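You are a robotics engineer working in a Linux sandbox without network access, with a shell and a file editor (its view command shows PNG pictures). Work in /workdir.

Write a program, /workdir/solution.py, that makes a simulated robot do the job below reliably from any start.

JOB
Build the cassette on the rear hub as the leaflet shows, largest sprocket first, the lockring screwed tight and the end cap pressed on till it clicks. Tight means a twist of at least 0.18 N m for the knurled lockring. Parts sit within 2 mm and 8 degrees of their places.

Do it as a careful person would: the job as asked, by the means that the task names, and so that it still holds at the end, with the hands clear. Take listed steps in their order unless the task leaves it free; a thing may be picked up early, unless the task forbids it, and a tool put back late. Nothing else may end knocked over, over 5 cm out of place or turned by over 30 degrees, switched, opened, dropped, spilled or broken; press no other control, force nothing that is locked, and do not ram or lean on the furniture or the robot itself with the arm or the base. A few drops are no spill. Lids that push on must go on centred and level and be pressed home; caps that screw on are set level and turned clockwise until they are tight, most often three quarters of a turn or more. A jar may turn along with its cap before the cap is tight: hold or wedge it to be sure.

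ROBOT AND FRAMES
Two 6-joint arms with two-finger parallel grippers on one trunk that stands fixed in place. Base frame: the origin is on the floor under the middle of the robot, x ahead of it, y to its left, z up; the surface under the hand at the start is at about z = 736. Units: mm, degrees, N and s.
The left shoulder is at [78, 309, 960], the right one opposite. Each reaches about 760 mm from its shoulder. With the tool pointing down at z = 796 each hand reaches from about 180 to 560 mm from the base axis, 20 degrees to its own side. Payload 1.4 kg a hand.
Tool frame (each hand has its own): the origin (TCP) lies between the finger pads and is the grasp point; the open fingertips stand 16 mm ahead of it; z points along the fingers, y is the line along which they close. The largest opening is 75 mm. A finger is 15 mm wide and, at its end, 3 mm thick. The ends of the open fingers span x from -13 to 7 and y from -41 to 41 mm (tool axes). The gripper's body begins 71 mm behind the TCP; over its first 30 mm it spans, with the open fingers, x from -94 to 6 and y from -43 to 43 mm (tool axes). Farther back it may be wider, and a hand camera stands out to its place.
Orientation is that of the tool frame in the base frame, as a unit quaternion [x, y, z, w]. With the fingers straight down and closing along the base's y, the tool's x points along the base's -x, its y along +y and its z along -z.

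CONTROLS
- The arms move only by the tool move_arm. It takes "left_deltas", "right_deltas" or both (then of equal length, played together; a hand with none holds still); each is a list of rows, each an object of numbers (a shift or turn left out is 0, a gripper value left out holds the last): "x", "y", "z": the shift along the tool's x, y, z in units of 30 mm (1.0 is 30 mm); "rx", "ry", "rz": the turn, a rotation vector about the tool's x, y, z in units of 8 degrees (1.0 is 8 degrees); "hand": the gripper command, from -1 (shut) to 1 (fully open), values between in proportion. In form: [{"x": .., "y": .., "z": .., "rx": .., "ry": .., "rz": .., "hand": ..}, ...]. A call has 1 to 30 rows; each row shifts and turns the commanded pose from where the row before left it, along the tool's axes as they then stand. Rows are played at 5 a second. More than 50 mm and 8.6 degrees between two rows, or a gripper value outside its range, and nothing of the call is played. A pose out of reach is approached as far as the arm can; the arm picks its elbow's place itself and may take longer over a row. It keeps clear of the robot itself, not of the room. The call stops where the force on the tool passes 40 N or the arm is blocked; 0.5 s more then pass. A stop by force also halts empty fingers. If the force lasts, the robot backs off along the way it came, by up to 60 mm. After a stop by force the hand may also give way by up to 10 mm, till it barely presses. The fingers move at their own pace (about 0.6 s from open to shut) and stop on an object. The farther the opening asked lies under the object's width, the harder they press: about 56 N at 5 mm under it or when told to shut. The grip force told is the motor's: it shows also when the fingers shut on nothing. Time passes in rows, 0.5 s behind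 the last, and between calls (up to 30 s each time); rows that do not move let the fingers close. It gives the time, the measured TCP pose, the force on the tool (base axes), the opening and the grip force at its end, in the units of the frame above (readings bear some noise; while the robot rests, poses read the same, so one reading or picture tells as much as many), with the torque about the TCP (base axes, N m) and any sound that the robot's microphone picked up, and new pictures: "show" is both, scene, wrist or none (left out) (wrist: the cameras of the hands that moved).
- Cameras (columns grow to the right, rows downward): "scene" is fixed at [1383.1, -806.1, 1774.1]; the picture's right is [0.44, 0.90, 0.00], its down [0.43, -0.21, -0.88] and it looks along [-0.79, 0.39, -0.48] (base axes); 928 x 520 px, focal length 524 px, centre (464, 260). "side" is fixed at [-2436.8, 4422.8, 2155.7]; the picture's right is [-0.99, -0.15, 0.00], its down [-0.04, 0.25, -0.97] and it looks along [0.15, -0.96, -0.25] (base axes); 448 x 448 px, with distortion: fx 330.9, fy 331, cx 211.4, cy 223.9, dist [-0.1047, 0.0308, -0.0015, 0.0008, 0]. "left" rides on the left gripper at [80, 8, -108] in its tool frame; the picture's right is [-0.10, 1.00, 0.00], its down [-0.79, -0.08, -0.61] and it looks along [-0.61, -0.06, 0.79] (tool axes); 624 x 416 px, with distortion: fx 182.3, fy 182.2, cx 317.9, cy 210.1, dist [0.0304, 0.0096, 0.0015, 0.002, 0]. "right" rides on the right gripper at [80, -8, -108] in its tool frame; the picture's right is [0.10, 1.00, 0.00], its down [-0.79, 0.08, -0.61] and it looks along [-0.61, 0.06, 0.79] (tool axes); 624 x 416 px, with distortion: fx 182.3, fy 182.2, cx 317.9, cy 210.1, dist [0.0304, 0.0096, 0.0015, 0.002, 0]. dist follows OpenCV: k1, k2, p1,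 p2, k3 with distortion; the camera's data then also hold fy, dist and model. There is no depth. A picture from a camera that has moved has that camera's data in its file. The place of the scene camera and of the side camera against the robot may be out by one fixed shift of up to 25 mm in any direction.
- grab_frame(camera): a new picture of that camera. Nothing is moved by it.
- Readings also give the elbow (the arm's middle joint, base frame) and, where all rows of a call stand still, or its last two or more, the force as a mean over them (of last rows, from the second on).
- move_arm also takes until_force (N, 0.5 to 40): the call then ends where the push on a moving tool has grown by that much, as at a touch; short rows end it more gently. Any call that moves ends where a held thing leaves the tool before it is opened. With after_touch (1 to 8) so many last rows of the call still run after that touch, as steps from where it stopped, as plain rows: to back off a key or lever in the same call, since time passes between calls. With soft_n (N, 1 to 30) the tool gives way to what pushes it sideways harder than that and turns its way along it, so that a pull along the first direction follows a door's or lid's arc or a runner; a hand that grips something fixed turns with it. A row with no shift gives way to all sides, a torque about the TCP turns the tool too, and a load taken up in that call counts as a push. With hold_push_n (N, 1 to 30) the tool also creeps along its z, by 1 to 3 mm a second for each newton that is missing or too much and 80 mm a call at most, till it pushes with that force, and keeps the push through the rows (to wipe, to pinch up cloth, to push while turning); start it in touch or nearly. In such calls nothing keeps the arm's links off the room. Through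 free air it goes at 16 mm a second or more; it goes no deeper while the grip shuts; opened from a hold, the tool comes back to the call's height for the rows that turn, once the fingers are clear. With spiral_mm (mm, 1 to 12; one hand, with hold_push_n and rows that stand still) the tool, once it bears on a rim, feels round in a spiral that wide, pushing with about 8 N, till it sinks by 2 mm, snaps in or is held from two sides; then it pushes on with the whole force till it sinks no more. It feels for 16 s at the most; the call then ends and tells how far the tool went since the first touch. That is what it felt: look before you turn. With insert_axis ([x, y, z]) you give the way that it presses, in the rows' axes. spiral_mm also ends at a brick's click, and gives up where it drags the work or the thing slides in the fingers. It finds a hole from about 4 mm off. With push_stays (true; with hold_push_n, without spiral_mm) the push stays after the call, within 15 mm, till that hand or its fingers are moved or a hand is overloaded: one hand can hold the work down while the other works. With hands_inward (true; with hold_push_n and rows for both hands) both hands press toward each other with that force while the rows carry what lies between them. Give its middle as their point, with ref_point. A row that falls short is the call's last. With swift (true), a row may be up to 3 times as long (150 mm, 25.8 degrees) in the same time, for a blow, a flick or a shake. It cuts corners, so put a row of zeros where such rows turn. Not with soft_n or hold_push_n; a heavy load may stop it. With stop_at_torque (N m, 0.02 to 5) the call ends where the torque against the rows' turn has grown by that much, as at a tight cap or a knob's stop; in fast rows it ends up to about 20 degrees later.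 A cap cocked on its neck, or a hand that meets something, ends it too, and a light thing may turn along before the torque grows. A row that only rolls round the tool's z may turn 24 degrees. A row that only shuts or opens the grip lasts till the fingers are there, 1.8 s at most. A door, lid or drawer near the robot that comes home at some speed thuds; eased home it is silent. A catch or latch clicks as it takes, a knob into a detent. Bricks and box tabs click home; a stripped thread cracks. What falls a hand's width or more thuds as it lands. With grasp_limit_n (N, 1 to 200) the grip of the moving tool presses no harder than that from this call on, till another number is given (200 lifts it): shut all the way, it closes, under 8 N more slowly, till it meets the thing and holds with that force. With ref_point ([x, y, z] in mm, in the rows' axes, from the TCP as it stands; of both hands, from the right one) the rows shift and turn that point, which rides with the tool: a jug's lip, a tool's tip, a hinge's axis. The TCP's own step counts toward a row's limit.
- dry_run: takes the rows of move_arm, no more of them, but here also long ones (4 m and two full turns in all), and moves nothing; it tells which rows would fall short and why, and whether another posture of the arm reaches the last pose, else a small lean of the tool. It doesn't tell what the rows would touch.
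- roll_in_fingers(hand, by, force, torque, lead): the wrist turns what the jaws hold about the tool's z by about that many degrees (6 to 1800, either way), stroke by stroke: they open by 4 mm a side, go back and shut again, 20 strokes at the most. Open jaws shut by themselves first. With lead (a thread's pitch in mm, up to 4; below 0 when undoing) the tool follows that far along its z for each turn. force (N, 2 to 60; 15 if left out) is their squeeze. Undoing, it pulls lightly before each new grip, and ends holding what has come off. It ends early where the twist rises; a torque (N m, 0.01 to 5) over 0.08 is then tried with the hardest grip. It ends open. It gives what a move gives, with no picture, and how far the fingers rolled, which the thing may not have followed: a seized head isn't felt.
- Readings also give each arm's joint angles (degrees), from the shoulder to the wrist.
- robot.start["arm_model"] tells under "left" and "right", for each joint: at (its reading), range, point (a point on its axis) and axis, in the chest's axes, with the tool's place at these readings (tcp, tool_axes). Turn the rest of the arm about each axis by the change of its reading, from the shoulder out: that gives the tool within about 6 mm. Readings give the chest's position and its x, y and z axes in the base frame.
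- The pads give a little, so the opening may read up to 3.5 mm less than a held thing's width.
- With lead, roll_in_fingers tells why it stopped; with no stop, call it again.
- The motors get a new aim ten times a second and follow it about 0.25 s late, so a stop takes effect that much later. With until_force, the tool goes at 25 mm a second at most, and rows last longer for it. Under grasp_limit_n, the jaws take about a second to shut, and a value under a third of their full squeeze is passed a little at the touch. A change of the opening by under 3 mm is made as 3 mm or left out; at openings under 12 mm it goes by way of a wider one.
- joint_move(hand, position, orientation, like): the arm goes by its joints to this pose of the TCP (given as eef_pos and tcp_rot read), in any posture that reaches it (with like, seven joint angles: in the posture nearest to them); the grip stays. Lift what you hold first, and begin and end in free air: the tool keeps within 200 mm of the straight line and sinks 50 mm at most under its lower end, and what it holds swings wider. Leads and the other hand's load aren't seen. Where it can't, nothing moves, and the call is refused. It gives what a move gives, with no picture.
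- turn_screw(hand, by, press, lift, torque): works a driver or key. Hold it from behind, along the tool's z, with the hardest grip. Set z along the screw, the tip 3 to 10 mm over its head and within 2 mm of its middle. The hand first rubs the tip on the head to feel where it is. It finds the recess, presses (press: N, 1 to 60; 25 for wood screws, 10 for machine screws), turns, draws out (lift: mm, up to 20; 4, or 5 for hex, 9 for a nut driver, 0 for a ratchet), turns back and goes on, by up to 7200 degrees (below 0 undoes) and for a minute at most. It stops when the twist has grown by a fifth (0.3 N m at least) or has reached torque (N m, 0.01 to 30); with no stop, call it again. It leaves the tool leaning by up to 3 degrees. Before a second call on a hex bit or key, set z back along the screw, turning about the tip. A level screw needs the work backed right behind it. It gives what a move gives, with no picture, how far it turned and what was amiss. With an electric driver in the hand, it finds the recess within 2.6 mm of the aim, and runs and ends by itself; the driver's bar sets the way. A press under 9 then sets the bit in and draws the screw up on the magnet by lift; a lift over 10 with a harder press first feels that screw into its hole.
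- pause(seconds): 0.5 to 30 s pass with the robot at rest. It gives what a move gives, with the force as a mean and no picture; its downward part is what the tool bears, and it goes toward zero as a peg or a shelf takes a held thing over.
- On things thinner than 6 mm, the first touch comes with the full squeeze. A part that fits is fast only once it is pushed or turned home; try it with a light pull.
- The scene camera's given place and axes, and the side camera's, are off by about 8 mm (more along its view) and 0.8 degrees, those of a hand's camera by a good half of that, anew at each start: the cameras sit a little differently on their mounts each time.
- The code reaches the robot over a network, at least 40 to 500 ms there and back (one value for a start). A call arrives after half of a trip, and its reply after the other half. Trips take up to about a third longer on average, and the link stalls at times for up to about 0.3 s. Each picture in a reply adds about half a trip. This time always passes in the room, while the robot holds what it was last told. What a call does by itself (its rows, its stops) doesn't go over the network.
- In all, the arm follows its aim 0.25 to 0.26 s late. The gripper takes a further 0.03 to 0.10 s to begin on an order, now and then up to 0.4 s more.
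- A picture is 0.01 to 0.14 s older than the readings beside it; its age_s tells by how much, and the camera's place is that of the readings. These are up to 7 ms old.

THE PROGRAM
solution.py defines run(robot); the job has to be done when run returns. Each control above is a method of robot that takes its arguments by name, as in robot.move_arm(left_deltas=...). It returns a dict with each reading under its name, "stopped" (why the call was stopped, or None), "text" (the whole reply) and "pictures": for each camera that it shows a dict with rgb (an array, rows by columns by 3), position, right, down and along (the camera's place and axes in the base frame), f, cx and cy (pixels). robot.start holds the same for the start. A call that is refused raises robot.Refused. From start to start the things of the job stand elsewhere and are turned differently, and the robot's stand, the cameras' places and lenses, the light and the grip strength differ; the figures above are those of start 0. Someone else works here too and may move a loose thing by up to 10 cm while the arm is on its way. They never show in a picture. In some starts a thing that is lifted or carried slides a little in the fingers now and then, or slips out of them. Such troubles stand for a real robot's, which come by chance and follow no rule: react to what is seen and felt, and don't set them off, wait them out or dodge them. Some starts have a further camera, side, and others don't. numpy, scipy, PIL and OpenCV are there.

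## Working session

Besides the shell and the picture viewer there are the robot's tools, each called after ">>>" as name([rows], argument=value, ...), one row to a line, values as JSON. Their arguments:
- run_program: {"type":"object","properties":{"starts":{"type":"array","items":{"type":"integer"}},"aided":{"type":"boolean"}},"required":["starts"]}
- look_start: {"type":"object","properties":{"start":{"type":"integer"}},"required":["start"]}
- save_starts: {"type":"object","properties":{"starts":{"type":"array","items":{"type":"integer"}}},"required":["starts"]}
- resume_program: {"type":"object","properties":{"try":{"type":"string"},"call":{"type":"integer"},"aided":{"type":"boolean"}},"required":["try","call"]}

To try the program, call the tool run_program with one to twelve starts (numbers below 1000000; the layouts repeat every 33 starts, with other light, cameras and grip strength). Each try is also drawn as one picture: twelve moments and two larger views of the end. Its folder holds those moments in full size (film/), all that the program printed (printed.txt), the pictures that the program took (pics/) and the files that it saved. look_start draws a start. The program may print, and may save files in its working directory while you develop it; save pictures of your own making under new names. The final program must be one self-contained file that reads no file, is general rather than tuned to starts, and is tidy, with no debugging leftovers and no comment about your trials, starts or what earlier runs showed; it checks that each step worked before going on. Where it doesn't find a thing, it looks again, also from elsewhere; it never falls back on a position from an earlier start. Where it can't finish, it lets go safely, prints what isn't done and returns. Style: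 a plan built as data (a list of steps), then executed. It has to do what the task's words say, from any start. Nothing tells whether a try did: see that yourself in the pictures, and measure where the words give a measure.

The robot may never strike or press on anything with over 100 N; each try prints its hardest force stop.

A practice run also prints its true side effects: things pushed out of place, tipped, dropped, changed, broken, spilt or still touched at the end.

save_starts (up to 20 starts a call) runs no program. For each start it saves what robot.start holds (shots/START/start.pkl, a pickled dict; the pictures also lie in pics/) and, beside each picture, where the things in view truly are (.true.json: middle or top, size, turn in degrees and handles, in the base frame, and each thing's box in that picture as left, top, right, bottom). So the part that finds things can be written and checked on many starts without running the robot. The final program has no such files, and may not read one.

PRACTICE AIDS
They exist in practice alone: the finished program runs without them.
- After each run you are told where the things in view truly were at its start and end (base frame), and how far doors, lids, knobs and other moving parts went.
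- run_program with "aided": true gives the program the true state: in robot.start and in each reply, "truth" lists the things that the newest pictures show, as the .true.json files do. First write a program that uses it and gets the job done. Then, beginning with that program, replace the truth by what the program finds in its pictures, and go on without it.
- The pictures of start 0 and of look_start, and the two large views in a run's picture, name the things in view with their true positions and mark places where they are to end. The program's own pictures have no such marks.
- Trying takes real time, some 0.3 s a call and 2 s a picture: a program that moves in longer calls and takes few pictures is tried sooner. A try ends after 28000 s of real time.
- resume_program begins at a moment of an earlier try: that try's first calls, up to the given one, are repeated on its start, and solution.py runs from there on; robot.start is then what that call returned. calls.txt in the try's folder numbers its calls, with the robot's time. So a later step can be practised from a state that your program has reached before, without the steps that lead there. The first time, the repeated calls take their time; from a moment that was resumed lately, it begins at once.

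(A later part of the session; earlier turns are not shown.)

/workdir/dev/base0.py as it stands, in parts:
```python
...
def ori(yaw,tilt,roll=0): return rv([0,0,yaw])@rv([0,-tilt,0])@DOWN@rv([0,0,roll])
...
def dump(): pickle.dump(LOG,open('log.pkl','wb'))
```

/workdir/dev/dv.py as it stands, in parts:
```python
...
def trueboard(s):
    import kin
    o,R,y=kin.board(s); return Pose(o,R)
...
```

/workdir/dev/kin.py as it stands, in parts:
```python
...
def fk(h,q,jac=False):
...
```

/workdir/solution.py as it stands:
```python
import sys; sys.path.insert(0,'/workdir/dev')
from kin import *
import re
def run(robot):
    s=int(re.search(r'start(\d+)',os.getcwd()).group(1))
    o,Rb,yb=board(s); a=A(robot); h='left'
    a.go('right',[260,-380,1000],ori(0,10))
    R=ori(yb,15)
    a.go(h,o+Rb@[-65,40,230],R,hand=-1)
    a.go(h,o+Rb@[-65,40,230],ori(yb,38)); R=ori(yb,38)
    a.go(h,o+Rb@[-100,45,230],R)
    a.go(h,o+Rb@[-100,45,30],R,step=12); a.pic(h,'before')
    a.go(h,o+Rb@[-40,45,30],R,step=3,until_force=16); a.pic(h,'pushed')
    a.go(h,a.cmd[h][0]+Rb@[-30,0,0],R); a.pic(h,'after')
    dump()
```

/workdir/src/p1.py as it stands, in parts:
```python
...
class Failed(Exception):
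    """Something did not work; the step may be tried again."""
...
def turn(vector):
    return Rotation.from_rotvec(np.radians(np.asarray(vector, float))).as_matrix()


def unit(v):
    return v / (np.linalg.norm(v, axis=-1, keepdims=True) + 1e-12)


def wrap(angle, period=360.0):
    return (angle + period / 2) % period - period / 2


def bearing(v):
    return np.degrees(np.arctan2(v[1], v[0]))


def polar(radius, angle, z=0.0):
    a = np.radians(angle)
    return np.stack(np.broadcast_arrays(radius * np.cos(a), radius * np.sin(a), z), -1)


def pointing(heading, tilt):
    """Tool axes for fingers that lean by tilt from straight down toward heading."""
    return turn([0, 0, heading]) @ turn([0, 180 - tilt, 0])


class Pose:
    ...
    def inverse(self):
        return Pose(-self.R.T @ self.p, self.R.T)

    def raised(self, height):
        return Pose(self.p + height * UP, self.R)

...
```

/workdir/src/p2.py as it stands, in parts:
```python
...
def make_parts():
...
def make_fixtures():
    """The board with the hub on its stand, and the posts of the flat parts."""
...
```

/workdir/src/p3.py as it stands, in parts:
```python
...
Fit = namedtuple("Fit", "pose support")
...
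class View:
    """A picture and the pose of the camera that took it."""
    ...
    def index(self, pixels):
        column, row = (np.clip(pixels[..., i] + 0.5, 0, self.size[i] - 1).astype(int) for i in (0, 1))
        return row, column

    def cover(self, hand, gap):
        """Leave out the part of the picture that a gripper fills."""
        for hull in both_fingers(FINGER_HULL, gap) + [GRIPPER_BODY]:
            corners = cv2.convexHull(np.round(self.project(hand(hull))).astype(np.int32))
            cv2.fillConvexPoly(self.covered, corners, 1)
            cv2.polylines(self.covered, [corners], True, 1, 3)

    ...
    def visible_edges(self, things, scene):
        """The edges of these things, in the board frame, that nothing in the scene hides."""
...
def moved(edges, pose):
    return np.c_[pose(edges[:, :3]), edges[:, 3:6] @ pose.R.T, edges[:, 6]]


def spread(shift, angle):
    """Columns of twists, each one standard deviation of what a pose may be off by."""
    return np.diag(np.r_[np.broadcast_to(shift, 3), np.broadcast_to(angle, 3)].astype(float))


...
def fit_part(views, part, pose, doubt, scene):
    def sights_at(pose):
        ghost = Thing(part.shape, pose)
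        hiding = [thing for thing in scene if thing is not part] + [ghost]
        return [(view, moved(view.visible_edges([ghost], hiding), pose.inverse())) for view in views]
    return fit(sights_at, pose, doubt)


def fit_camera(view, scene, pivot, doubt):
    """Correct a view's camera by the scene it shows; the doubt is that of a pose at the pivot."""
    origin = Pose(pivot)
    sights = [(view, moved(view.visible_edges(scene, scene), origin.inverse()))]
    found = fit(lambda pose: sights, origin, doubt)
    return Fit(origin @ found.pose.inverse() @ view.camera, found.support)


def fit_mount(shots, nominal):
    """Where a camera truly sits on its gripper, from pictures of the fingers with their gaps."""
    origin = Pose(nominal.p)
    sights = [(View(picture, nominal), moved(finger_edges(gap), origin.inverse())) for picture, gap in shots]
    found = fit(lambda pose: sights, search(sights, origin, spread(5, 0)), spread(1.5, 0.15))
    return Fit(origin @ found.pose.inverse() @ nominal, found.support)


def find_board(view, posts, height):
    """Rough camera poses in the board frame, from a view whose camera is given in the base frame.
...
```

```bash
cd /workdir/src
cat > p4.py <<'E'
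# ---------------------------------------------------------------------- arms

SIGN = {"left": 1, "right": -1}
UPPER_ARM, FOREARM, WRIST_LINK, WRIST = 264.0, 252.2, 74.0, np.array([-44, 0, -166.3])
FULL_GAP = 75.0
SLACK = spread(0.8, 0.25)
GOOD_SCENE = 0.47


def shoulder(side):
    return np.array([60.0, 300.0 * SIGN[side], 960.0])


def posture(side, pose):
    """For a tool pose in the base frame: the degrees left to the nearest joint limit
    (the stretched elbow is one), and the tool's twist for a degree of each joint."""
    wrist = pose(WRIST)
    out = polar(1, bearing(wrist - shoulder(side)))
    across, root = np.array([-out[1], out[0], 0]), shoulder(side) + 20 * out
    swing = pose.R[:, 2] @ across
    link = unit(pose.R[:, 2] - swing * across)
    fifth = np.cross(across, link)
    reach = wrist - WRIST_LINK * link - root
    bend = np.arccos(np.clip((reach @ reach - UPPER_ARM ** 2 - FOREARM ** 2) / (2 * UPPER_ARM * FOREARM), -1, 1))
    lift = np.arctan2(reach @ out, reach[2]) - np.arctan2(FOREARM * np.sin(bend), UPPER_ARM + FOREARM * np.cos(bend))
    elbow = root + UPPER_ARM * (np.sin(lift) * out + np.cos(lift) * UP)
    bend, lift, swing = np.degrees([bend, lift, np.arcsin(swing)])
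    nod = 166.2 - bearing((-link[2], link @ out)) - lift - bend
    margin = min(bend - 12, 160 - bend, 88 - abs(nod), 88 - abs(swing), 118 - abs(bearing(fifth @ pose.R)))
    axes = np.array([UP, across, across, across, fifth, pose.R[:, 2]])
    points = np.array([shoulder(side), root, elbow, root + reach, wrist, wrist])
    return margin, np.c_[np.cross(np.radians(axes), pose.p - points), axes].T


def between(start, goal, step, angle):
    """Evenly spaced poses from just after the start up to the goal."""
    twist = goal - start
    count = int(max(np.linalg.norm(twist[:3]) / step, np.linalg.norm(twist[3:]) / angle)) + 1
    return [start + twist * (i + 1) / count for i in range(count)]


def gripper_balls(hand, gap):
    """Centres and radii of balls that hold the gripper and wrist, fingertips apart."""
    half = gap / 2
    balls = np.array([[-12, half + 4, -20, 20], [-15, half + 8, -52, 25], [-55, half + 4, -55, 25],
                      [-20, 22, -86, 34], [-68, 22, -86, 34], [-44, 0, -130, 38],
                      [-44, 0, -175, 52], [-44, 0, -240, 55]])
    balls = np.r_[balls, balls[:5] * [1, -1, 1, 1]]
    return hand(balls[:, :3]), balls[:, 3]


class Arm:
    """An arm that is steered in the board frame.

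    Its readings are off the truth.  Each picture refines a belief of where the board
    stands (x, y, z, yaw) and of each joint's offset; what is left over is the slack.
    """

    def __init__(self, job, side):
        self.job, self.side, self.sign = job, side, SIGN[side]
        self.belief, self.slack, self.covariance = np.zeros(10), np.zeros(6), None
        self.mount = None

    def read(self, name):
        return self.job.reply[f"{self.side}_{name}"]

    @property
    def reading(self):
        return Pose(self.read("eef_pos"), Rotation.from_quat(self.read("tcp_rot")).as_matrix())

    @property
    def gap(self):
        return self.read("finger_gap")

    @property
    def board(self):
        return Pose(self.belief[:3], turn(self.belief[3] * UP))

    @property
    def hand(self):
        return self.board.inverse() @ (self.reading + self.error(self.reading))

    def error(self, reading):
        return posture(self.side, reading)[1] @ self.belief[4:] + self.slack

    def reading_for(self, hand):
        true = reading = self.board @ hand
        for _ in range(3):
            reading = true + -self.error(reading)
        return reading

    def margin(self, hand):
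        true = self.board @ hand
        return posture(self.side, true + -self.error(true))[0]

    def heading_to(self, point):
        return bearing(point - self.board.inverse()(shoulder(self.side)))

    def sensitivity(self):
        lever = np.cross(np.radians(UP), self.reading.p - self.board.p)
        return np.c_[-np.eye(6, 3), -np.r_[lever, UP], posture(self.side, self.reading)[1]]

    def doubt(self):
        slopes = self.sensitivity()
        return np.linalg.cholesky(slopes @ self.covariance @ slopes.T + SLACK ** 2)

    def learn(self, hand):
        """Take in where a picture shows the hand to be."""
        self.slack = np.zeros(6)
        if self.covariance is None:
            yaw = (self.reading @ hand.inverse()).yaw
            self.belief = np.r_[self.reading.p - turn(yaw * UP) @ hand.p, yaw, np.zeros(6)]
            self.covariance = np.diag(np.square([30, 30, 30, 8, 0.3, 1, 1.3, 1.5, 1.5, 2.5]))
        slopes, doubt = self.sensitivity(), self.doubt()
        gain = self.covariance @ slopes.T @ np.linalg.inv(doubt @ doubt.T)
        self.belief += gain @ (self.board @ hand - self.board @ self.hand)
        self.covariance += 1e-3 * np.eye(10) - gain @ slopes @ self.covariance
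        self.slack = self.board @ hand - self.board @ self.hand

    def rows(self, poses, step, angle):
        rows, last = [], self.reading
        for goal in poses:
            for pose in between(last, self.reading_for(goal), step, angle):
                twist = (last.inverse() @ pose - Pose()) / [30, 30, 30, 8, 8, 8]
                rows.append(dict(zip(("x", "y", "z", "rx", "ry", "rz"), twist.tolist())))
                last = pose
        return rows

    def play(self, rows, **options):
        """Play rows; tell why they were stopped, if they were."""
        for first in range(0, len(rows), 30):
            options[f"{self.side}_deltas"] = rows[first:first + 30]
            self.job.reply = self.job.robot.move_arm(**options)
            if self.job.reply["stopped"]:
                break
        return self.job.reply["stopped"]

    def move(self, *poses, gap=None, step=35, angle=7, **options):
        rows = self.rows(poses, step, angle)
        if gap is not None:
            rows[0]["hand"] = min(1.0, float(2 * gap / FULL_GAP - 1))
        return self.play(rows, **options)

    def open(self, gap, **options):
        self.play([{"hand": min(1.0, float(2 * gap / FULL_GAP - 1))}], **options)

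    def settle(self, goal, within):
        for _ in range(4):
            if np.abs((goal - self.hand) * [1, 1, 1, 0.5, 0.5, 0.5]).max() < within:
                break
            self.move(goal)

    def picture(self):
        return self.job.robot.grab_frame(camera=self.side)["pictures"][self.side]


E
cat > p5.py <<'E'
# ------------------------------------------------------------------- the job

Grasp = namedtuple("Grasp", "arm grip width yaw")


def note(*a):
    pass


class Job:
    def __init__(self, robot):
        self.robot, self.reply = robot, robot.start
        self.arms = [Arm(self, side) for side in SIGN]
        self.parts = make_parts()
        for part in self.parts.values():
            part.pose = Pose(part.post, turn([0, 0, -90 + 23 * part.teeth]))
        self.scene = make_fixtures() + list(self.parts.values())
        self.top = SHOULDER

    def other(self, arm):
        return self.arms[arm is self.arms[0]]

    # ---- seeing

    def survey(self, arm):
        """Calibrate a hand's camera and find the board, from several places if need be."""
        posts = np.array([[*part.post[:2], POST_TOP] for part in self.parts.values() if part.radius > 15])
        shots = [(arm.picture(), arm.gap)]
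        given = shots[0][0]
        axes = Rotation.from_matrix(np.array([given["right"], given["down"], given["along"]]).T)
        nominal = arm.reading.inverse() @ Pose(given["position"], axes.as_matrix())
        arm.belief, arm.slack, arm.covariance = np.zeros(10), np.zeros(6), None
        for x, y, heading, tilt in ((330, 240, -15, 8), (400, 200, -25, 12), (290, 300, 0, 15), (380, 330, -40, 15)):
            arm.move(Pose((x, y * arm.sign, 1000), pointing(heading * arm.sign, tilt)), gap=FULL_GAP)
            shots.append((arm.picture(), arm.gap))
            arm.mount, support = fit_mount(shots, nominal)
            note("mount", arm.side, support, arm.mount - nominal)
            view = View(shots[-1][0], arm.reading @ arm.mount)
            view.cover(arm.reading, arm.gap)
            best = Fit(None, 0.0)
            for view.camera in find_board(view, posts, 765):
                for doubt in (spread(6, 1.5), spread(2, 0.5)):
                    view.camera, support = fit_camera(view, self.scene, view.camera.p * [0, 0.7, 0], doubt)
                if support > best.support:
                    best = Fit(view.camera, support)
            if best.support > 0.56:
                arm.learn(best.pose @ arm.mount.inverse())
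                return
        raise Failed("the board with the hub was not found")

    def look(self, arm, unsure=None):
        """Take a picture, and find from it where the hand truly is."""
        hand, other = arm.hand, self.other(arm)
        view = View(arm.picture(), hand @ arm.mount)
        view.cover(hand, arm.gap)
        if (view.camera.inverse()(other.hand(GRIPPER_BODY))[:, 2] > 0).any():
            view.cover(other.hand, other.gap)
        for widen in (1.3, 3, 6):
            view.camera = hand @ arm.mount
            view.camera, support = fit_camera(view, self.scene, hand.p, widen * arm.doubt(), unsure)
            if support > GOOD_SCENE:
                arm.learn(view.camera @ arm.mount.inverse())
                note("look", arm.side, view, support, arm.hand - hand)
                return view
        note("look", arm.side, view, support, "LOST")
        raise Failed("the board is not where it was")

    def find_in_hand(self, arm, part, grip, watched=True):
        """Look where a held part is; returns its pose in the tool frame."""
        part.pose = arm.hand @ grip
        views = [self.look(eye, part) for eye in ([arm, self.other(arm)] if watched else [arm])]
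        doubt = np.c_[spread(1.2, (1.2, 1.2, 1.5 * bool(part.teeth))), np.r_[0, 0, 0, 6 * arm.hand.R[:, 1]]]
        part.pose, support = fit_part(views, part, arm.hand @ grip, doubt, self.scene)
        note("held", part, views, support, part.pose - Pose(R=turn(part.pose.yaw * UP)), wrap(part.pose.yaw - 30, 60),
             "slip", arm.hand.inverse() @ part.pose - grip)
        return arm.hand.inverse() @ part.pose

    # ---- planning

    def rest(self, arm):
        place = np.array([-110, 215 * arm.sign, 200])
        return Pose(place, pointing(0.6 * arm.heading_to(place), 25))

    def room(self, hand, gap):
        """How far the gripper stays from the hub and its stand."""
        centres, radii = gripper_balls(hand, gap)
        hub = np.maximum(np.hypot(*centres[:, :2].T) - 36, centres[:, 2] - AXLE_TOP)
        stand = np.linalg.norm(np.maximum(abs(centres) - STAND[2], 0), axis=1)
        return (np.minimum(hub, stand) - radii).min()

    def grips(self, part):
        """Ways to pinch a part: the hand's heading, the middle and the width, in its frame."""
        if not part.teeth:
            return [(heading, np.zeros(3), 2 * part.radius) for heading in range(0, 360, 10)]
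        tips = polar(part.radius, np.arange(part.teeth) * 360 / part.teeth)
        pairs = [(a, b) for skip in {part.teeth // 2, (part.teeth + 1) // 2}
                 for a, b in zip(tips, np.roll(tips, skip, axis=0))]
        return [(bearing(a - b) - 90, (a + b) / 2, np.linalg.norm(a - b)) for a, b in pairs]

    def plan_grasp(self, part, depth):
        options = []
        for arm, tilt, (heading, middle, width) in itertools.product(self.arms, range(15, 56, 5), self.grips(part)):
            to_part, to_hub = arm.heading_to(part.pose.p), arm.heading_to(np.zeros(3))
            off = wrap(heading + part.pose.yaw - to_part)
            if abs(off) > 50 or arm.sign * part.pose.p[1] < -60:
                continue
            yaws = np.arange(RIB_YAW, 360, RIB_PITCH) if part.teeth else [to_hub - heading]
            for yaw in yaws:
                off_hub = wrap(heading + yaw - to_hub)
                cost = tilt + (off / 9) ** 2 + (off_hub / 5) ** 2
                options.append((cost, arm, tilt, heading, middle, width, yaw))
        for _, arm, tilt, heading, middle, width, yaw in sorted(options, key=lambda option: option[0]):
            inset = depth / (1.2 * np.sin(np.radians(tilt)) + np.cos(np.radians(tilt)))
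            pad = Pose(FINGERTIP - inset * np.array([1.2, 0, 1]))
            hold = Pose(middle + part.height / 2 * UP, pointing(heading, tilt)) @ pad.inverse()
            pick, place = part.pose @ hold, Pose(R=turn(yaw * UP)) @ hold
            if (self.room(pick, width + 10) > 10
                    and min(arm.margin(pose) for pose in (pick, pick.raised(45), place.raised(AXLE_TOP + 22))) > 12
                    and arm.margin(place.raised(FREEHUB_TOP)) > 25):
                note("grasp", part.name, arm.side, "tilt", tilt, "headings", wrap(heading + part.pose.yaw), wrap(heading + yaw))
                return Grasp(arm, hold.inverse(), width, yaw)
        raise Failed(f"no way to take the {part.name}")

    def watch(self, eye, hands, gap):
        """Bring a hand's camera to where it sees the hub's top from the side of the working hand."""
        target, best = FREEHUB_TOP * UP, (np.inf, None)
        balls = [gripper_balls(hand, gap) for hand in hands]
        centres, radii = (np.concatenate(column) for column in zip(*balls))
        first = bearing(-hands[0].R[:, 0])
        options = itertools.product(range(20, 91, 10), (160, 180, 210, 240), (30, 42), (10, 20, 30, 40))
        for azimuth, distance, aside, tilt in options:
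            cost = distance / abs(np.sin(np.radians(azimuth * eye.sign + first))) + tilt / 2 - aside / 2
            if cost >= best[0]:
                continue
            axes = pointing((aside - azimuth) * eye.sign, tilt)
            camera = target - polar(0.89 * distance, -azimuth * eye.sign, -0.45 * distance)
            pose = Pose(camera - axes @ eye.mount.p, axes)
            own, own_radii = gripper_balls(pose, 20)
            apart = np.linalg.norm(own[:, None] - centres, axis=2) - own_radii[:, None] - radii
            if apart.min() > 22 and self.room(pose, 20) > 25 and eye.margin(pose) > 12:
                best = (cost, pose, azimuth, distance, aside, tilt)
        note("watch", best[0], best[2:])
        eye.move(best[1] or self.rest(eye), gap=20)

    # ---- handling

    def fetch(self, part, depth):
        """Pick a part up and hold it over the axle."""
        arm, grip, width, yaw = self.plan_grasp(part, depth)
        arm.move(self.rest(arm), (part.pose @ grip.inverse()).raised(45), gap=width + 10)
        view = self.look(arm)
        found = fit_part([view], part, part.pose, spread((1, 1, 0), (0, 0, 2 * bool(part.teeth))), self.scene)
        moved_by = found.pose - part.pose
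        part.pose = found.pose
        note("onpost", part, [view], found.support, moved_by)
        pick = part.pose @ grip.inverse()
        arm.move(pick.raised(depth + 6))
        arm.settle(pick.raised(depth + 6), 0.7)
        self.look(arm)
        arm.settle(pick.raised(depth + 6), 0.7)
        arm.move(pick, step=8)
        self.look(arm)
        arm.settle(pick, 0.5)
        arm.open(0)
        note("closed", arm.gap, width, arm.read("grip_force"), arm.hand - pick)
        grip = arm.hand.inverse() @ part.pose
        arm.move(pick.raised(8), pick.raised(45))
        grip = self.find_in_hand(arm, part, grip, False)
        over = Pose((AXLE_TOP + 20) * UP, turn(yaw * UP)) @ grip.inverse()
        self.watch(self.other(arm), [over, over.raised(-35), over.raised(-70)], width + 10)
        arm.move(self.rest(arm), over)
        return Grasp(arm, grip, width, yaw)

    def stack(self, part):
        depth = 7.5 if part.teeth else 6
        if self.top > 138:
            depth = 4
        arm, grip, width, yaw = self.fetch(part, depth)

        def goal(z):
            return Pose(z * UP, turn(yaw * UP))
        grip = self.find_in_hand(arm, part, grip)
        release = self.top + max(0.5, depth - part.height / 2 + 0.7)
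        for attempt in range(4):
            arm.move(goal(FREEHUB_TOP + 3) @ grip.inverse(), step=15)
            for _ in range(4):
                arm.settle(goal(FREEHUB_TOP + 1.5) @ grip.inverse(), 0.3)
                grip = self.find_in_hand(arm, part, grip)
                if np.hypot(*part.pose.p[:2]) < 0.4 and abs(wrap(part.pose.yaw - yaw)) < 1:
                    break
            low = max(release, FREEHUB_TOP - 4)
            arm.move(goal(low) @ grip.inverse(), step=1)
            grip = self.find_in_hand(arm, part, grip)
            if part.pose.p[2] < low + 2:
                break
        if release < low:
            arm.move(goal(release) @ grip.inverse(), step=4, until_force=12)
            grip = self.find_in_hand(arm, part, grip)
        arm.open(width + 10)
        arm.move(arm.hand.raised(AXLE_TOP + 20 - release))
        part.pose = goal(self.top)
        views = [self.look(eye, part) for eye in (arm, self.other(arm))]
        part.pose, support = fit_part(views, part, part.pose, spread((0.3, 0.3, 2), (1, 1, 1 * bool(part.teeth))), self.scene)
        note("seated", part, views, support, part.pose - goal(self.top))
        part.pose = goal(self.top)
        self.top += part.height
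        arm.move(self.rest(arm))

    def screw_on(self, part):
        pass

    def press_on(self, part):
        pass


def run(robot):
    job = Job(robot)
    for arm in job.arms:
        job.survey(arm)
    for arm in job.arms:
        arm.move(job.rest(arm))
        job.look(arm)
    for step in PLAN:
        getattr(job, step.action)(job.parts[step.part])
E
python - <<'E'
s=open('p3.py').read()
s=s.replace('''def fit_camera(view, scene, pivot, doubt):''','''def fit_camera(view, scene, pivot, doubt, unsure=None):''')
s=s.replace('''    origin = Pose(pivot)
    sights = [(view, moved(view.visible_edges(scene, scene), origin.inverse()))]''','''    origin, known = Pose(pivot), [thing for thing in scene if thing is not unsure]
    sights = [(view, moved(view.visible_edges(known, scene), origin.inverse()))]''')
open('p3.py','w').write(s)
E
cat > /workdir/dev/tail.py <<'E'


# ======================= development tail
import pickle as _pk, os as _os, time as _time, traceback as _tb
cv2.setNumThreads(1)
np.set_printoptions(precision=2, suppress=True, linewidth=250)
class _Dev:
    log = None; n = 0; calls = 0; truth = None; job = None
def _fmt(x):
    if isinstance(x, View): return '#%d' % x.id
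    if isinstance(x, Part): return x.name
    if isinstance(x, Pose): return str(x - Pose())
    if isinstance(x, (float, np.floating)): return '%.2f' % x
    if isinstance(x, (list, tuple)): return '(' + ','.join(_fmt(y) for y in x) + ')'
    if isinstance(x, np.ndarray): return '[' + ' '.join('%.1f' % y for y in x.ravel()) + ']'
    return str(x)
def _w(s):
    with open('log.txt', 'a') as f: f.write(s + '\n')
def note(*a):
    _w(' '.join(_fmt(x) for x in a))
    views = [x for x in a if isinstance(x, View)] + [y for x in a if isinstance(x, list) for y in x if isinstance(y, View)]
    job = _Dev.job
    if views and job:
        part = next((x.name for x in a if isinstance(x, Part)), None)
        rec = dict(tag=a[0], text=' '.join(_fmt(x) for x in a), part=part, views=[(v.id, v.camera.p, v.camera.R, np.packbits(v.covered)) for v in views],
                   poses={n: (p.pose.p, p.pose.R) for n, p in job.parts.items()}, truth=_Dev.truth,
                   hands={r.side: (r.hand.p, r.hand.R, r.gap) for r in job.arms})
        with open('notes.pkl', 'ab') as f: _pk.dump(rec, f)
_vinit = View.__init__
def _vi(self, picture, camera):
    _vinit(self, picture, camera); self.id = picture.get('id', -1)
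View.__init__ = _vi
_jinit = Job.__init__
def _ji(self, robot):
    _jinit(self, robot); _Dev.job = self
Job.__init__ = _ji
class _Robot:
    def __init__(s, r): s.r = r; s.start = r.start; s.Refused = r.Refused
    def __getattr__(s, name):
        def call(**k):
            o = getattr(s.r, name)(**k); _Dev.calls += 1
            for c, p in (o.get('pictures') or {}).items():
                p['id'] = _Dev.n; _os.makedirs('raw', exist_ok=True)
                _pk.dump({**p, 'rgb': cv2.imencode('.png', p['rgb'])[1], 'cam': c}, open('raw/%d.pkl' % _Dev.n, 'wb')); _Dev.n += 1
                _Dev.truth = o.get('truth')
            if name != 'grab_frame':
                h = 'left' if 'left_deltas' in k or k.get('hand') == 'left' else 'right'; rows = k.get(h + '_deltas', [])
                extra = [l for l in o['text'].split('\n') if not l.startswith(('left_', 'right_', 'time', 'chest')) and l.strip()]
                _w('   c%d t%.0f %s %dr %s p%s F%s M%s g%.1f/%.0f %s %s' % (_Dev.calls, o['time'], h[0], len(rows), {a: b for a, b in k.items() if 'deltas' not in a} or '',
                   _fmt(np.array(o[h + '_eef_pos'])), _fmt(np.array(o[h + '_ft_force'])), o[h + '_moment'], o[h + '_finger_gap'], o[h + '_grip_force'], o['stopped'] or '', ' '.join(extra)[:300]))
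            return o
        return call
def _save(job, k):
    _pk.dump(dict(calls=_Dev.calls, top=job.top, poses={n: (p.pose.p, p.pose.R) for n, p in job.parts.items()},
                  arms=[(a.belief, a.slack, a.covariance, a.mount.p, a.mount.R) for a in job.arms]), open('state%d.pkl' % k, 'wb'))
    _w('== step %d %s after call %d cpu %.0f' % (k, PLAN0[k].part, _Dev.calls, _time.process_time()))
def _load(job, path):
    d = _pk.load(open(path, 'rb')); job.top = d['top']; _Dev.calls = d['calls']
    for n, v in d['poses'].items(): job.parts[n].pose = Pose(*v)
    for a, v in zip(job.arms, d['arms']): a.belief, a.slack, a.covariance = v[:3]; a.mount = Pose(*v[3:])
PLAN0 = list(PLAN)
def _wrapstep(name):
    f = getattr(Job, name)
    def g(self, part):
        k = [s.part for s in PLAN0].index(part.name)
        if not _os.path.exists('state%d.pkl' % k): _save(self, k)
        try: return f(self, part)
        except Exception as e:
            _w('!! %r' % e + ('' if isinstance(e, Failed) else _tb.format_exc())); raise
    setattr(Job, name, g)
for _n in ('stack', 'screw_on', 'press_on'): _wrapstep(_n)
_run = run
def run(robot):
    PLAN[:] = PLAN0[FIRST:LAST]
    if STATE:
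        _sv = Job.survey
        def sv(self, arm):
            if arm is self.arms[1]: _load(self, STATE); Job.survey = _sv
        Job.survey = sv
    _run(_Robot(robot))
E
cat > /workdir/dev/build.py <<'E'
import sys,glob
src=''.join(open(f).read() for f in sorted(glob.glob('/workdir/src/p[0-9].py')))
a=sys.argv[1:]
if a[:1]!=['final']:
    first,last=(int(a[0]),int(a[1])) if a else (0,16)
    state=glob.glob(f'/workdir/runs/{a[2]}*/state{first}.pkl')[0] if len(a)>2 else None
    src+=open('/workdir/dev/tail.py').read()+f'FIRST,LAST,STATE={first},{last},{state!r}\n'
    for f in a[3:]: src+=open(f).read()
open('/workdir/solution.py','w').write(src); compile(src,'s','exec')
E
cd /workdir/dev; python build.py 0 4; cat > t6.py <<'E'
from dv import *
import kin
rng=np.random.default_rng(0)
for h in SIGN:
    q=np.array([20,30,60,50,70,30.]);p,R,J=kin.fk(h,q,True);m,J2=posture(h,Pose(p,R));print(m,np.abs(np.abs(J)-np.abs(J2)).max(), np.abs(pointing(20,30)-kin.ori(20,30)).max())
out=[]
def note(*a): out.append(a)
class R: start={}
for s in range(33):
    j=Job(R);B=trueboard(s);out.clear();t=time.time()
    for a in j.arms: a.belief[:4]=[*B.p,B.yaw];a.mount=Pose([80,8*a.sign,-108]);a.move=lambda *a,**k:0
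    for st in PLAN:
        try:
            g=j.plan_grasp(j.parts[st.part],6);over=Pose((AXLE_TOP + 20) * UP, turn(g.yaw * UP)) @ g.grip.inverse()
            j.watch(j.other(g.arm),[over, over.raised(-35), over.raised(-70)],g.width+10)
        except Failed as e: print(e)
    print(s,[o[4] for o in out if o[0]=='grasp'],[(int(min(o[1],999)),o[2]) for o in out if o[0]=='watch'][:2],int(max(min(o[1],999) for o in out if o[0]=='watch')),[int(a.margin(j.rest(a))) for a in j.arms])
print(time.time()-t)
E
OMP_NUM_THREADS=1 python t6.py; df -h /workdir | tail -1
```

```text
34.21850599520755 0.0008364887999983139 0.0
34.21850599520755 0.0008364887999983139 0.0
/dev/vda        252G  1.8G   80G   3% /Traceback (most recent call last):
  File "/workdir/dev/t6.py", line 17, in <module>
    print(s,[o[4] for o in out if o[0]=='grasp'],[(int(min(o[1],999)),o[2]) for o in out if o[0]=='watch'][:2],int(max(min(o[1],999) for o in out if o[0]=='watch')),[int(a.margin(j.rest(a))) for a in j.arms])
                                                                                                                   ~~~^^^^^^^^^^^^^^^^^^^^^^^^^^^^^^^^^^^^^^^^^^^^^
ValueError: max() iterable argument is empty
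```

```bash
cd /workdir/dev; sed -i 's/^class R: start={}/import dv;dv.note=note\nclass R: start={}/' t6.py; OMP_NUM_THREADS=1 python t6.py | tr -d ' ' | awk 'NR%2==1 || /no/'
```

```text
34.218505995207550.00083648879999831390.0
0[25,25,25,25,25,25,25,25,25,25,25,25,25,30,25,25][(239,(50,240,42,40)),(239,(50,240,42,40))]239[45,45]
2[30,15,30,15,30,15,30,15,30,15,30,15,30,15,30,30][(224,(50,240,42,10)),(245,(40,240,42,40))]247[43,46]
4[20,35,20,40,20,40,20,35,20,35,20,35,20,40,20,20][(241,(50,240,42,40)),(224,(50,240,42,10))]250[43,44]
6[35,15,35,15,35,15,35,15,35,15,35,15,35,15,35,35][(224,(40,240,42,10)),(245,(50,240,42,40))]247[41,45]
8[30,25,30,25,30,25,30,25,30,25,30,25,30,25,30,30][(224,(50,240,42,10)),(239,(60,240,42,40))]242[45,45]
10[35,20,35,15,35,15,35,20,35,20,35,15,35,15,35,35][(224,(50,240,42,10)),(245,(50,240,42,40))]245[45,44]
12[40,15,40,15,40,15,40,15,40,15,40,15,40,15,40,40][(201,(60,210,42,10)),(245,(50,240,42,40))]247[41,43]
14[30,20,30,15,30,15,30,15,30,20,30,15,30,15,30,35][(224,(40,240,42,10)),(245,(50,240,42,40))]245[45,45]
16[30,15,30,20,30,20,30,20,30,20,30,20,30,15,30,30][(224,(60,240,42,10)),(245,(40,240,42,40))]245[44,45]
18[30,25,30,20,30,20,30,20,30,25,30,20,30,20,30,30][(224,(50,240,42,10)),(239,(60,240,42,40))]242[42,42]
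20[25,15,25,20,25,20,25,20,25,15,25,20,25,15,25,25][(239,(60,240,42,40)),(245,(40,240,42,40))]247[43,44]
22[25,15,25,15,25,15,25,15,25,15,25,15,25,15,25,25][(239,(50,240,42,40)),(245,(40,240,42,40))]245[40,43]
24[35,30,35,30,35,30,35,30,35,30,35,30,35,30,35,35][(224,(50,240,42,10)),(239,(60,240,42,40))]239[41,42]
26[20,15,20,15,20,15,20,15,20,15,20,15,20,15,20,20][(240,(40,240,42,40)),(245,(40,240,42,40))]248[38,45]
28[20,35,20,35,20,35,20,35,20,35,20,35,20,35,20,20][(241,(50,240,42,40)),(224,(50,240,42,10))]251[42,42]
30[20,35,20,40,20,40,20,35,20,35,20,40,20,35,20,25][(242,(50,240,42,40)),(224,(50,240,42,10))]242[41,42]
32[20,25,20,25,20,25,20,25,20,25,20,25,20,25,20,20][(240,(50,240,42,40)),(239,(50,240,42,40))]249[43,43]
```

>>> run_program(starts=[0,4], aided=true)

```text
start 0: the program ran to its end; ended at 201 s after 228 calls; force stops 0; side effects: none; picture: runs/009_start0/film.png
truly, at the start (base frame, mm): thick spacer middle [479.0, -200.0, 762.0], turned -94.0 degrees; seventeen tooth sprocket middle [614.0, 277.0, 761.0], turned -63.0 degrees; thin spacer middle [389.0, -114.0, 761.0], turned -94.0 degrees; sixteen tooth sprocket middle [422.0, 290.0, 761.0], turned -86.0 degrees; thin spacer middle [384.0, -194.0, 761.0], turned -94.0 degrees; fifteen tooth sprocket middle [512.0, 193.0, 761.0], turned -109.0 degrees; thin spacer middle [378.0, -274.0, 761.0], turned -94.0 degrees; fourteen tooth sprocket middle [410.0, 110.0, 761.0], turned -132.0 degrees; thin spacer middle [473.0, -280.0, 761.0], turned -94.0 degrees; thirteen tooth sprocket middle [601.0, 97.0, 761.0], turned -155.0 degrees; thin spacer middle [568.0, -287.0, 761.0], turned -94.0 degrees; twelve tooth sprocket middle [518.0, 283.0, 761.0], turned -178.0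 degrees; thin spacer middle [574.0, -207.0, 761.0], turned -94.0 degrees; eleven tooth sprocket middle [416.0, 200.0, 761.0], turned 159.0 degrees; knurled lockring middle [484.0, -121.0, 762.0], turned -4.0 degrees; axle end cap middle [579.0, -127.0, 762.0], turned -4.0 degrees
truly, at the end (base frame, mm): seventeen tooth sprocket middle [502.0, -6.0, 861.0], turned -94.0 degrees; sixteen tooth sprocket middle [502.0, -7.0, 866.0], turned -95.0 degrees; thin spacer middle [384.0, -194.0, 761.0], turned -94.0 degrees; fifteen tooth sprocket middle [512.0, 193.0, 761.0], turned -109.0 degrees; thin spacer middle [378.0, -274.0, 761.0], turned -94.0 degrees; fourteen tooth sprocket middle [410.0, 110.0, 761.0], turned -132.0 degrees; thin spacer middle [473.0, -280.0, 761.0], turned -94.0 degrees; thirteen tooth sprocket middle [601.0, 97.0, 761.0], turned -155.0 degrees; thin spacer middle [568.0, -287.0, 761.0], turned -94.0 degrees; twelve tooth sprocket middle [518.0, 283.0, 761.0], turned -178.0 degrees; thin spacer middle [574.0, -207.0, 761.0], turned -94.0 degrees; eleven tooth sprocket middle [416.0, 200.0, 761.0], turned 159.0 degrees; knurled lockring middle [484.0, -121.0, 762.0], turned -4.0 degrees; axle end cap middle [579.0, -127.0, 762.0], turned -4.0 degrees; freehub stand middle [502.0, -7.0, 829.0], turned -94.0 degrees; cassette kit board middle [492.0, -6.0, 759.0], turned -94.0 degrees

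start 4: the program ran to its end; ended at 273 s after 254 calls; force stops 0; side effects: none; picture: runs/009_start4/film.png
truly, at the start (base frame, mm): thick spacer middle [475.0, -271.0, 766.0], turned -96.0 degrees; seventeen tooth sprocket middle [627.0, 201.0, 765.0], turned -65.0 degrees; thin spacer middle [389.0, -182.0, 765.0], turned -96.0 degrees; sixteen tooth sprocket middle [436.0, 220.0, 765.0], turned -88.0 degrees; thin spacer middle [381.0, -261.0, 765.0], turned -96.0 degrees; fifteen tooth sprocket middle [522.0, 121.0, 765.0], turned -111.0 degrees; thin spacer middle [372.0, -341.0, 765.0], turned -96.0 degrees; fourteen tooth sprocket middle [417.0, 41.0, 765.0], turned -134.0 degrees; thin spacer middle [467.0, -351.0, 765.0], turned -96.0 degrees; thirteen tooth sprocket middle [608.0, 21.0, 765.0], turned -157.0 degrees; thin spacer middle [561.0, -361.0, 765.0], turned -96.0 degrees; twelve tooth sprocket middle [532.0, 210.0, 765.0], turned -180.0 degrees; thin spacer middle [570.0, -281.0, 765.0], turned -96.0 degrees; eleven tooth sprocket middle [427.0, 131.0, 765.0], turned 157.0 degrees; knurled lockring middle [484.0, -192.0, 766.0], turned -6.0 degrees; axle end cap middle [578.0, -202.0, 767.0], turned -6.0 degrees
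truly, at the end (base frame, mm): thick spacer middle [505.0, -79.0, 862.0], turned -73.0 degrees; seventeen tooth sprocket middle [506.0, -78.0, 865.0], turned -97.0 degrees; sixteen tooth sprocket middle [505.0, -78.0, 870.0], turned -96.0 degrees; thin spacer middle [381.0, -261.0, 765.0], turned -96.0 degrees; fifteen tooth sprocket middle [522.0, 121.0, 765.0], turned -111.0 degrees; thin spacer middle [372.0, -341.0, 765.0], turned -96.0 degrees; fourteen tooth sprocket middle [417.0, 41.0, 765.0], turned -134.0 degrees; thin spacer middle [467.0, -351.0, 765.0], turned -96.0 degrees; thirteen tooth sprocket middle [608.0, 21.0, 765.0], turned -157.0 degrees; thin spacer middle [561.0, -361.0, 765.0], turned -96.0 degrees; twelve tooth sprocket middle [532.0, 210.0, 765.0], turned -180.0 degrees; thin spacer middle [570.0, -281.0, 765.0], turned -96.0 degrees; eleven tooth sprocket middle [427.0, 131.0, 765.0], turned 157.0 degrees; knurled lockring middle [484.0, -192.0, 766.0], turned -6.0 degrees; axle end cap middle [578.0, -202.0, 767.0], turned -6.0 degrees; freehub stand middle [505.0, -78.0, 833.0], turned -96.0 degrees
```

```bash
cd /workdir/runs; sed -n '1,/== step 1/p' 009_start0/log.txt | cut -c1-170 | head -120
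```

```text
   c2 t2 l 6r  p[327.3 239.4 1000.2] F[-2.9 0.7 -3.2] M[-0.03, 0.01, -0.04] g75.0/0  left joints allow a turn about the tool's z of: [120.0, -120.0]
mount left 0.81 [-1.4 -0.8 -0.3 0.0 -0.1 -0.1]
   c5 t4 r 3r  p[329.0 -239.7 1000.5] F[1.6 1.1 0.9] M[0.04, 0.03, -0.02] g75.0/0  right joints allow a turn about the tool's z of: [120.0, -120.0]
mount right 0.79 [0.1 -5.1 -2.7 -0.2 0.0 0.0]
   c7 t7 l 3r  p[403.6 220.8 941.8] F[3.2 -0.6 0.9] M[0.01, 0.08, -0.05] g75.0/0  left joints allow a turn about the tool's z of: [130.0, -120.0]
look left #4 0.71 [-3.7 0.5 -1.0 -0.0 -0.0 0.1]
   c9 t8 r 3r  p[377.3 -209.5 951.0] F[2.7 -0.1 0.8] M[0.01, 0.06, 0.04] g75.0/0  right joints allow a turn about the tool's z of: [110.0, -130.0]
look right #5 0.64 [0.9 -1.5 0.3 -0.1 0.1 -0.2]
== step 0 thick spacer after call 10 cpu 1
grasp thick spacer right tilt 25 headings 20.00 37.24
   c11 t10 r 6r  p[479.3 -198.0 826.0] F[-3.7 0.4 1.0] M[-0.03, 0.03, -0.03] g51.0/0  right joints allow a turn about the tool's z of: [120.0, -120.0]
look right #6 0.64 [1.0 3.8 1.4 -0.2 0.2 0.2]
onpost thick spacer (#6) 0.72 [0.1 0.4 0.0 0.0 0.0 0.0]
   c13 t12 r 2r  p[475.9 -199.9 787.7] F[0.0 0.1 1.3] M[-0.04, 0.08, -0.07] g51.0/0  right joints allow a turn about the tool's z of: [120.0, -120.0]
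look right #7 0.65 [0.3 -0.0 0.3 0.0 0.0 0.0]
   c15 t13 r 2r  p[476.3 -199.2 776.2] F[-0.5 0.6 1.6] M[-0.04, 0.0, -0.03] g51.0/0  right joints allow a turn about the tool's z of: [120.0, -120.0]
look right #8 0.65 [0.3 -0.9 -0.2 -0.1 -0.1 -0.3]
   c17 t15 r 1r  p[475.1 -199.2 774.8] F[-1.6 -0.9 1.9] M[-0.01, 0.0, -0.02] g51.0/0  right joints allow a turn about the tool's z of: [120.0, -120.0]
   c18 t16 r 1r  p[475.5 -198.6 774.3] F[1.5 -0.3 -0.1] M[-0.01, 0.0, 0.01] g51.0/0  right joints allow a turn about the tool's z of: [120.0, -120.0]
   c19 t16 r 1r  p[476.5 -198.1 775.4] F[-0.3 -0.2 -0.9] M[-0.02, -0.01, 0.01] g51.0/0  right joints allow a turn about the tool's z of: [120.0, -120.0]
   c20 t17 r 1r  p[476.5 -198.1 775.5] F[-0.1 0.2 -0.9] M[-0.02, -0.04, 0.0] g51.0/0  right joints allow a turn about the tool's z of: [120.0, -120.0]
   c21 t19 r 1r  p[476.1 -198.6 775.9] F[-0.2 0.0 0.1] M[-0.01, 0.0, -0.02] g39.7/56  right joints allow a turn about the tool's z of: [120.0, -120.0]
closed 39.70 41.00 55.80 [0.5 0.0 0.1 0.1 0.1 0.1]
   c22 t20 r 3r  p[475.5 -198.8 819.6] F[1.2 0.1 -2.1] M[0.02, -0.08, 0.02] g39.7/56  right joints allow a turn about the tool's z of: [120.0, -120.0]
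look right #9 0.64 [-0.2 -0.3 -0.8 0.2 0.0 0.1]
held thick spacer (#9) 0.76 [-9.0 -193.9 53.6 0.4 -0.6 0.0] 0.11 slip [-1.5 0.6 1.8 -0.0 -0.9 0.0]
watch 239.27 (50,240,42,40)
   c24 t22 l 4r  p[505.6 138.3 955.2] F[-4.3 1.9 -0.9] M[0.01, 0.07, 0.02] g19.9/0  left joints allow a turn about the tool's z of: [130.0, -110.0]
   c25 t25 r 12r  p[494.6 -3.7 952.2] F[-1.9 -1.8 0.3] M[0.05, 0.02, -0.02] g39.7/56  right joints allow a turn about the tool's z of: [120.0, -120.0]
look right #10 0.67 [-1.6 -1.2 -1.8 -0.6 -0.0 -0.3]
look left #11 0.69 [-0.6 0.7 -0.6 0.3 0.2 -0.1]
held thick spacer (#10,#11) 0.65 [-4.2 -2.1 186.4 -1.4 -0.3 0.0] 16.40 slip [1.5 -0.6 -2.2 0.7 1.0 -0.3]
   c28 t27 r 3r  p[498.5 -4.3 909.7] F[-1.5 -1.3 -0.9] M[0.01, 0.0, -0.03] g39.7/56  right joints allow a turn about the tool's z of: [120.0, -120.0]
   c29 t28 r 1r  p[498.6 -2.8 909.5] F[4.0 3.0 0.4] M[0.0, 0.01, -0.01] g39.7/56  right joints allow a turn about the tool's z of: [120.0, -120.0]
   c30 t29 r 1r  p[499.8 -2.1 911.3] F[-2.0 -2.0 -0.8] M[-0.02, -0.02, 0.02] g39.7/56  right joints allow a turn about the tool's z of: [120.0, -120.0]
   c31 t30 r 1r  p[498.9 -1.7 910.3] F[3.6 1.7 0.8] M[0.0, 0.02, 0.03] g39.7/56  right joints allow a turn about the tool's z of: [120.0, -120.0]
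   c32 t31 r 1r  p[498.4 -3.5 909.3] F[4.9 2.9 0.9] M[0.02, 0.03, 0.01] g39.7/56  right joints allow a turn about the tool's z of: [120.0, -120.0]
look right #12 0.65 [-0.6 1.0 -1.0 -0.0 0.1 0.4]
look left #13 0.71 [-0.2 -0.0 -0.1 0.0 -0.1 0.0]
held thick spacer (#12,#13) 0.56 [-0.9 -0.7 141.1 -1.1 -0.5 0.0] 17.59 slip [0.4 -0.6 1.1 1.0 0.1 -0.5]
   c35 t32 r 1r  p[500.9 -2.1 915.2] F[-4.7 -3.4 -1.0] M[-0.01, -0.02, 0.02] g39.7/56  right joints allow a turn about the tool's z of: [120.0, -120.0]
   c36 t34 r 1r  p[498.9 -4.0 911.0] F[-5.9 -2.6 -1.5] M[0.01, -0.05, 0.0] g39.7/56  right joints allow a turn about the tool's z of: [120.0, -120.0]
   c37 t34 r 1r  p[500.4 -2.4 915.3] F[-6.8 -3.4 -1.0] M[-0.03, -0.04, -0.01] g39.7/56  right joints allow a turn about the tool's z of: [120.0, -120.0]
   c38 t35 r 1r  p[498.6 -4.2 909.9] F[-0.1 0.0 -0.9] M[0.01, 0.02, -0.02] g39.7/56  right joints allow a turn about the tool's z of: [120.0, -120.0]
look right #14 0.65 [-0.6 0.5 0.1 -0.1 0.0 0.1]
look left #15 0.71 [-0.1 0.0 -0.0 -0.0 -0.0 -0.0]
held thick spacer (#14,#15) 0.56 [-1.4 -0.7 141.6 -0.1 0.0 -0.0] 17.34 slip [0.1 -0.1 0.0 0.0 -0.2 -0.0]
   c41 t37 r 1r  p[501.0 -3.1 914.8] F[-3.4 -1.6 -0.6] M[-0.01, -0.03, 0.02] g39.7/56  right joints allow a turn about the tool's z of: [120.0, -120.0]
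   c42 t38 r 1r  p[500.0 -4.0 914.1] F[1.1 0.6 1.1] M[0.02, -0.04, -0.01] g39.7/56  right joints allow a turn about the tool's z of: [120.0, -120.0]
   c43 t39 r 1r  p[500.1 -4.3 912.9] F[0.4 -0.5 1.5] M[-0.05, 0.02, 0.03] g39.7/57  right joints allow a turn about the tool's z of: [120.0, -120.0]
   c44 t40 r 1r  p[499.6 -3.3 912.6] F[-1.6 -0.2 -0.7] M[-0.02, 0.01, 0.0] g39.7/56  right joints allow a turn about the tool's z of: [120.0, -120.0]
look right #16 0.66 [0.5 -0.5 0.8 0.1 -0.2 -0.1]
look left #17 0.70 [0.0 0.0 -0.0 -0.0 -0.0 -0.0]
held thick spacer (#16,#17) 0.58 [0.3 0.3 145.3 1.5 -1.2 0.0] 16.88 slip [-0.5 0.2 0.1 -0.3 -1.8 0.1]
   c47 t41 r 1r  p[499.6 -2.2 911.3] F[-6.2 -4.5 -1.5] M[0.02, -0.03, 0.0] g39.7/56  right joints allow a turn about the tool's z of: [120.0, -120.0]
   c48 t42 r 1r  p[500.5 -2.1 911.6] F[-5.5 -2.6 -1.8] M[0.05, -0.03, 0.01] g39.7/56  right joints allow a turn about the tool's z of: [120.0, -120.0]
   c49 t43 r 1r  p[499.4 -3.2 908.9] F[5.1 2.8 1.4] M[0.03, 0.09, -0.02] g39.7/57  right joints allow a turn about the tool's z of: [120.0, -120.0]
   c50 t44 r 1r  p[498.8 -4.0 910.2] F[5.5 3.5 1.2] M[0.03, 0.0, 0.01] g39.7/56  right joints allow a turn about the tool's z of: [120.0, -120.0]
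look right #18 0.66 [0.4 -0.3 -1.1 0.1 0.2 -0.1]
look left #19 0.70 [-0.1 -0.1 0.0 0.0 0.0 0.0]
held thick spacer (#18,#19) 0.55 [-0.6 -1.6 142.2 -0.7 0.1 -0.0] 17.06 slip [0.2 -0.2 -0.3 0.6 0.0 -0.2]
   c53 t46 r 4r  p[499.8 -3.3 908.7] F[-1.2 -0.7 -0.8] M[-0.01, 0.02, 0.05] g39.7/56  right joints allow a turn about the tool's z of: [120.0, -120.0]
look right #20 0.66 [-0.3 0.3 0.5 -0.0 -0.1 0.0]
look left #21 0.70 [0.1 0.0 0.0 -0.0 0.0 -0.0]
held thick spacer (#20,#21) 0.54 [0.4 -0.1 140.8 -0.1 -0.0 -0.0] 17.40 slip [-0.2 0.1 0.5 -0.3 0.2 0.1]
   c56 t49 r 8r {'until_force': 12} p[499.7 -3.1 882.7] F[-2.0 -1.8 0.2] M[-0.02, -0.04, 0.03] g39.7/56  right joints allow a turn about the tool's z of: [120.0, -120.0]
look right #22 0.64 [0.6 -0.1 0.6 0.0 0.0 0.0]
look left #23 0.69 [0.2 0.1 0.0 0.0 0.0 -0.0]
held thick spacer (#22,#23) 0.59 [1.2 -1.2 115.8 -2.2 -1.4 -0.0] 17.39 slip [0.2 -1.1 -0.5 2.3 0.2 -1.0]
   c59 t51 r 1r  p[499.3 -3.3 882.4] F[1.4 0.2 0.5] M[-0.01, 0.01, 0.0] g50.8/0  right joints allow a turn about the tool's z of: [120.0, -120.0]
   c60 t52 r 3r  p[501.7 -2.3 952.4] F[-7.1 -3.8 -3.0] M[0.04, -0.05, -0.03] g50.8/0  right joints allow a turn about the tool's z of: [120.0, -120.0]
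look right #24 0.67 [-1.3 -0.4 0.0 0.1 -0.1 -0.1]
look left #25 0.69 [0.1 -0.3 0.2 0.0 0.1 0.0]
seated thick spacer (#24,#25) 0.64 [0.2 -0.5 -1.1 -0.0 1.4 -0.0]
   c63 t55 r 7r  p[377.5 -208.5 950.9] F[3.5 0.9 1.6] M[-0.03, 0.01, -0.01] g50.8/0  right joints allow a turn about the tool's z of: [110.0, -130.0]
== step 1 sprocket 17 after call 63 cpu 3
```

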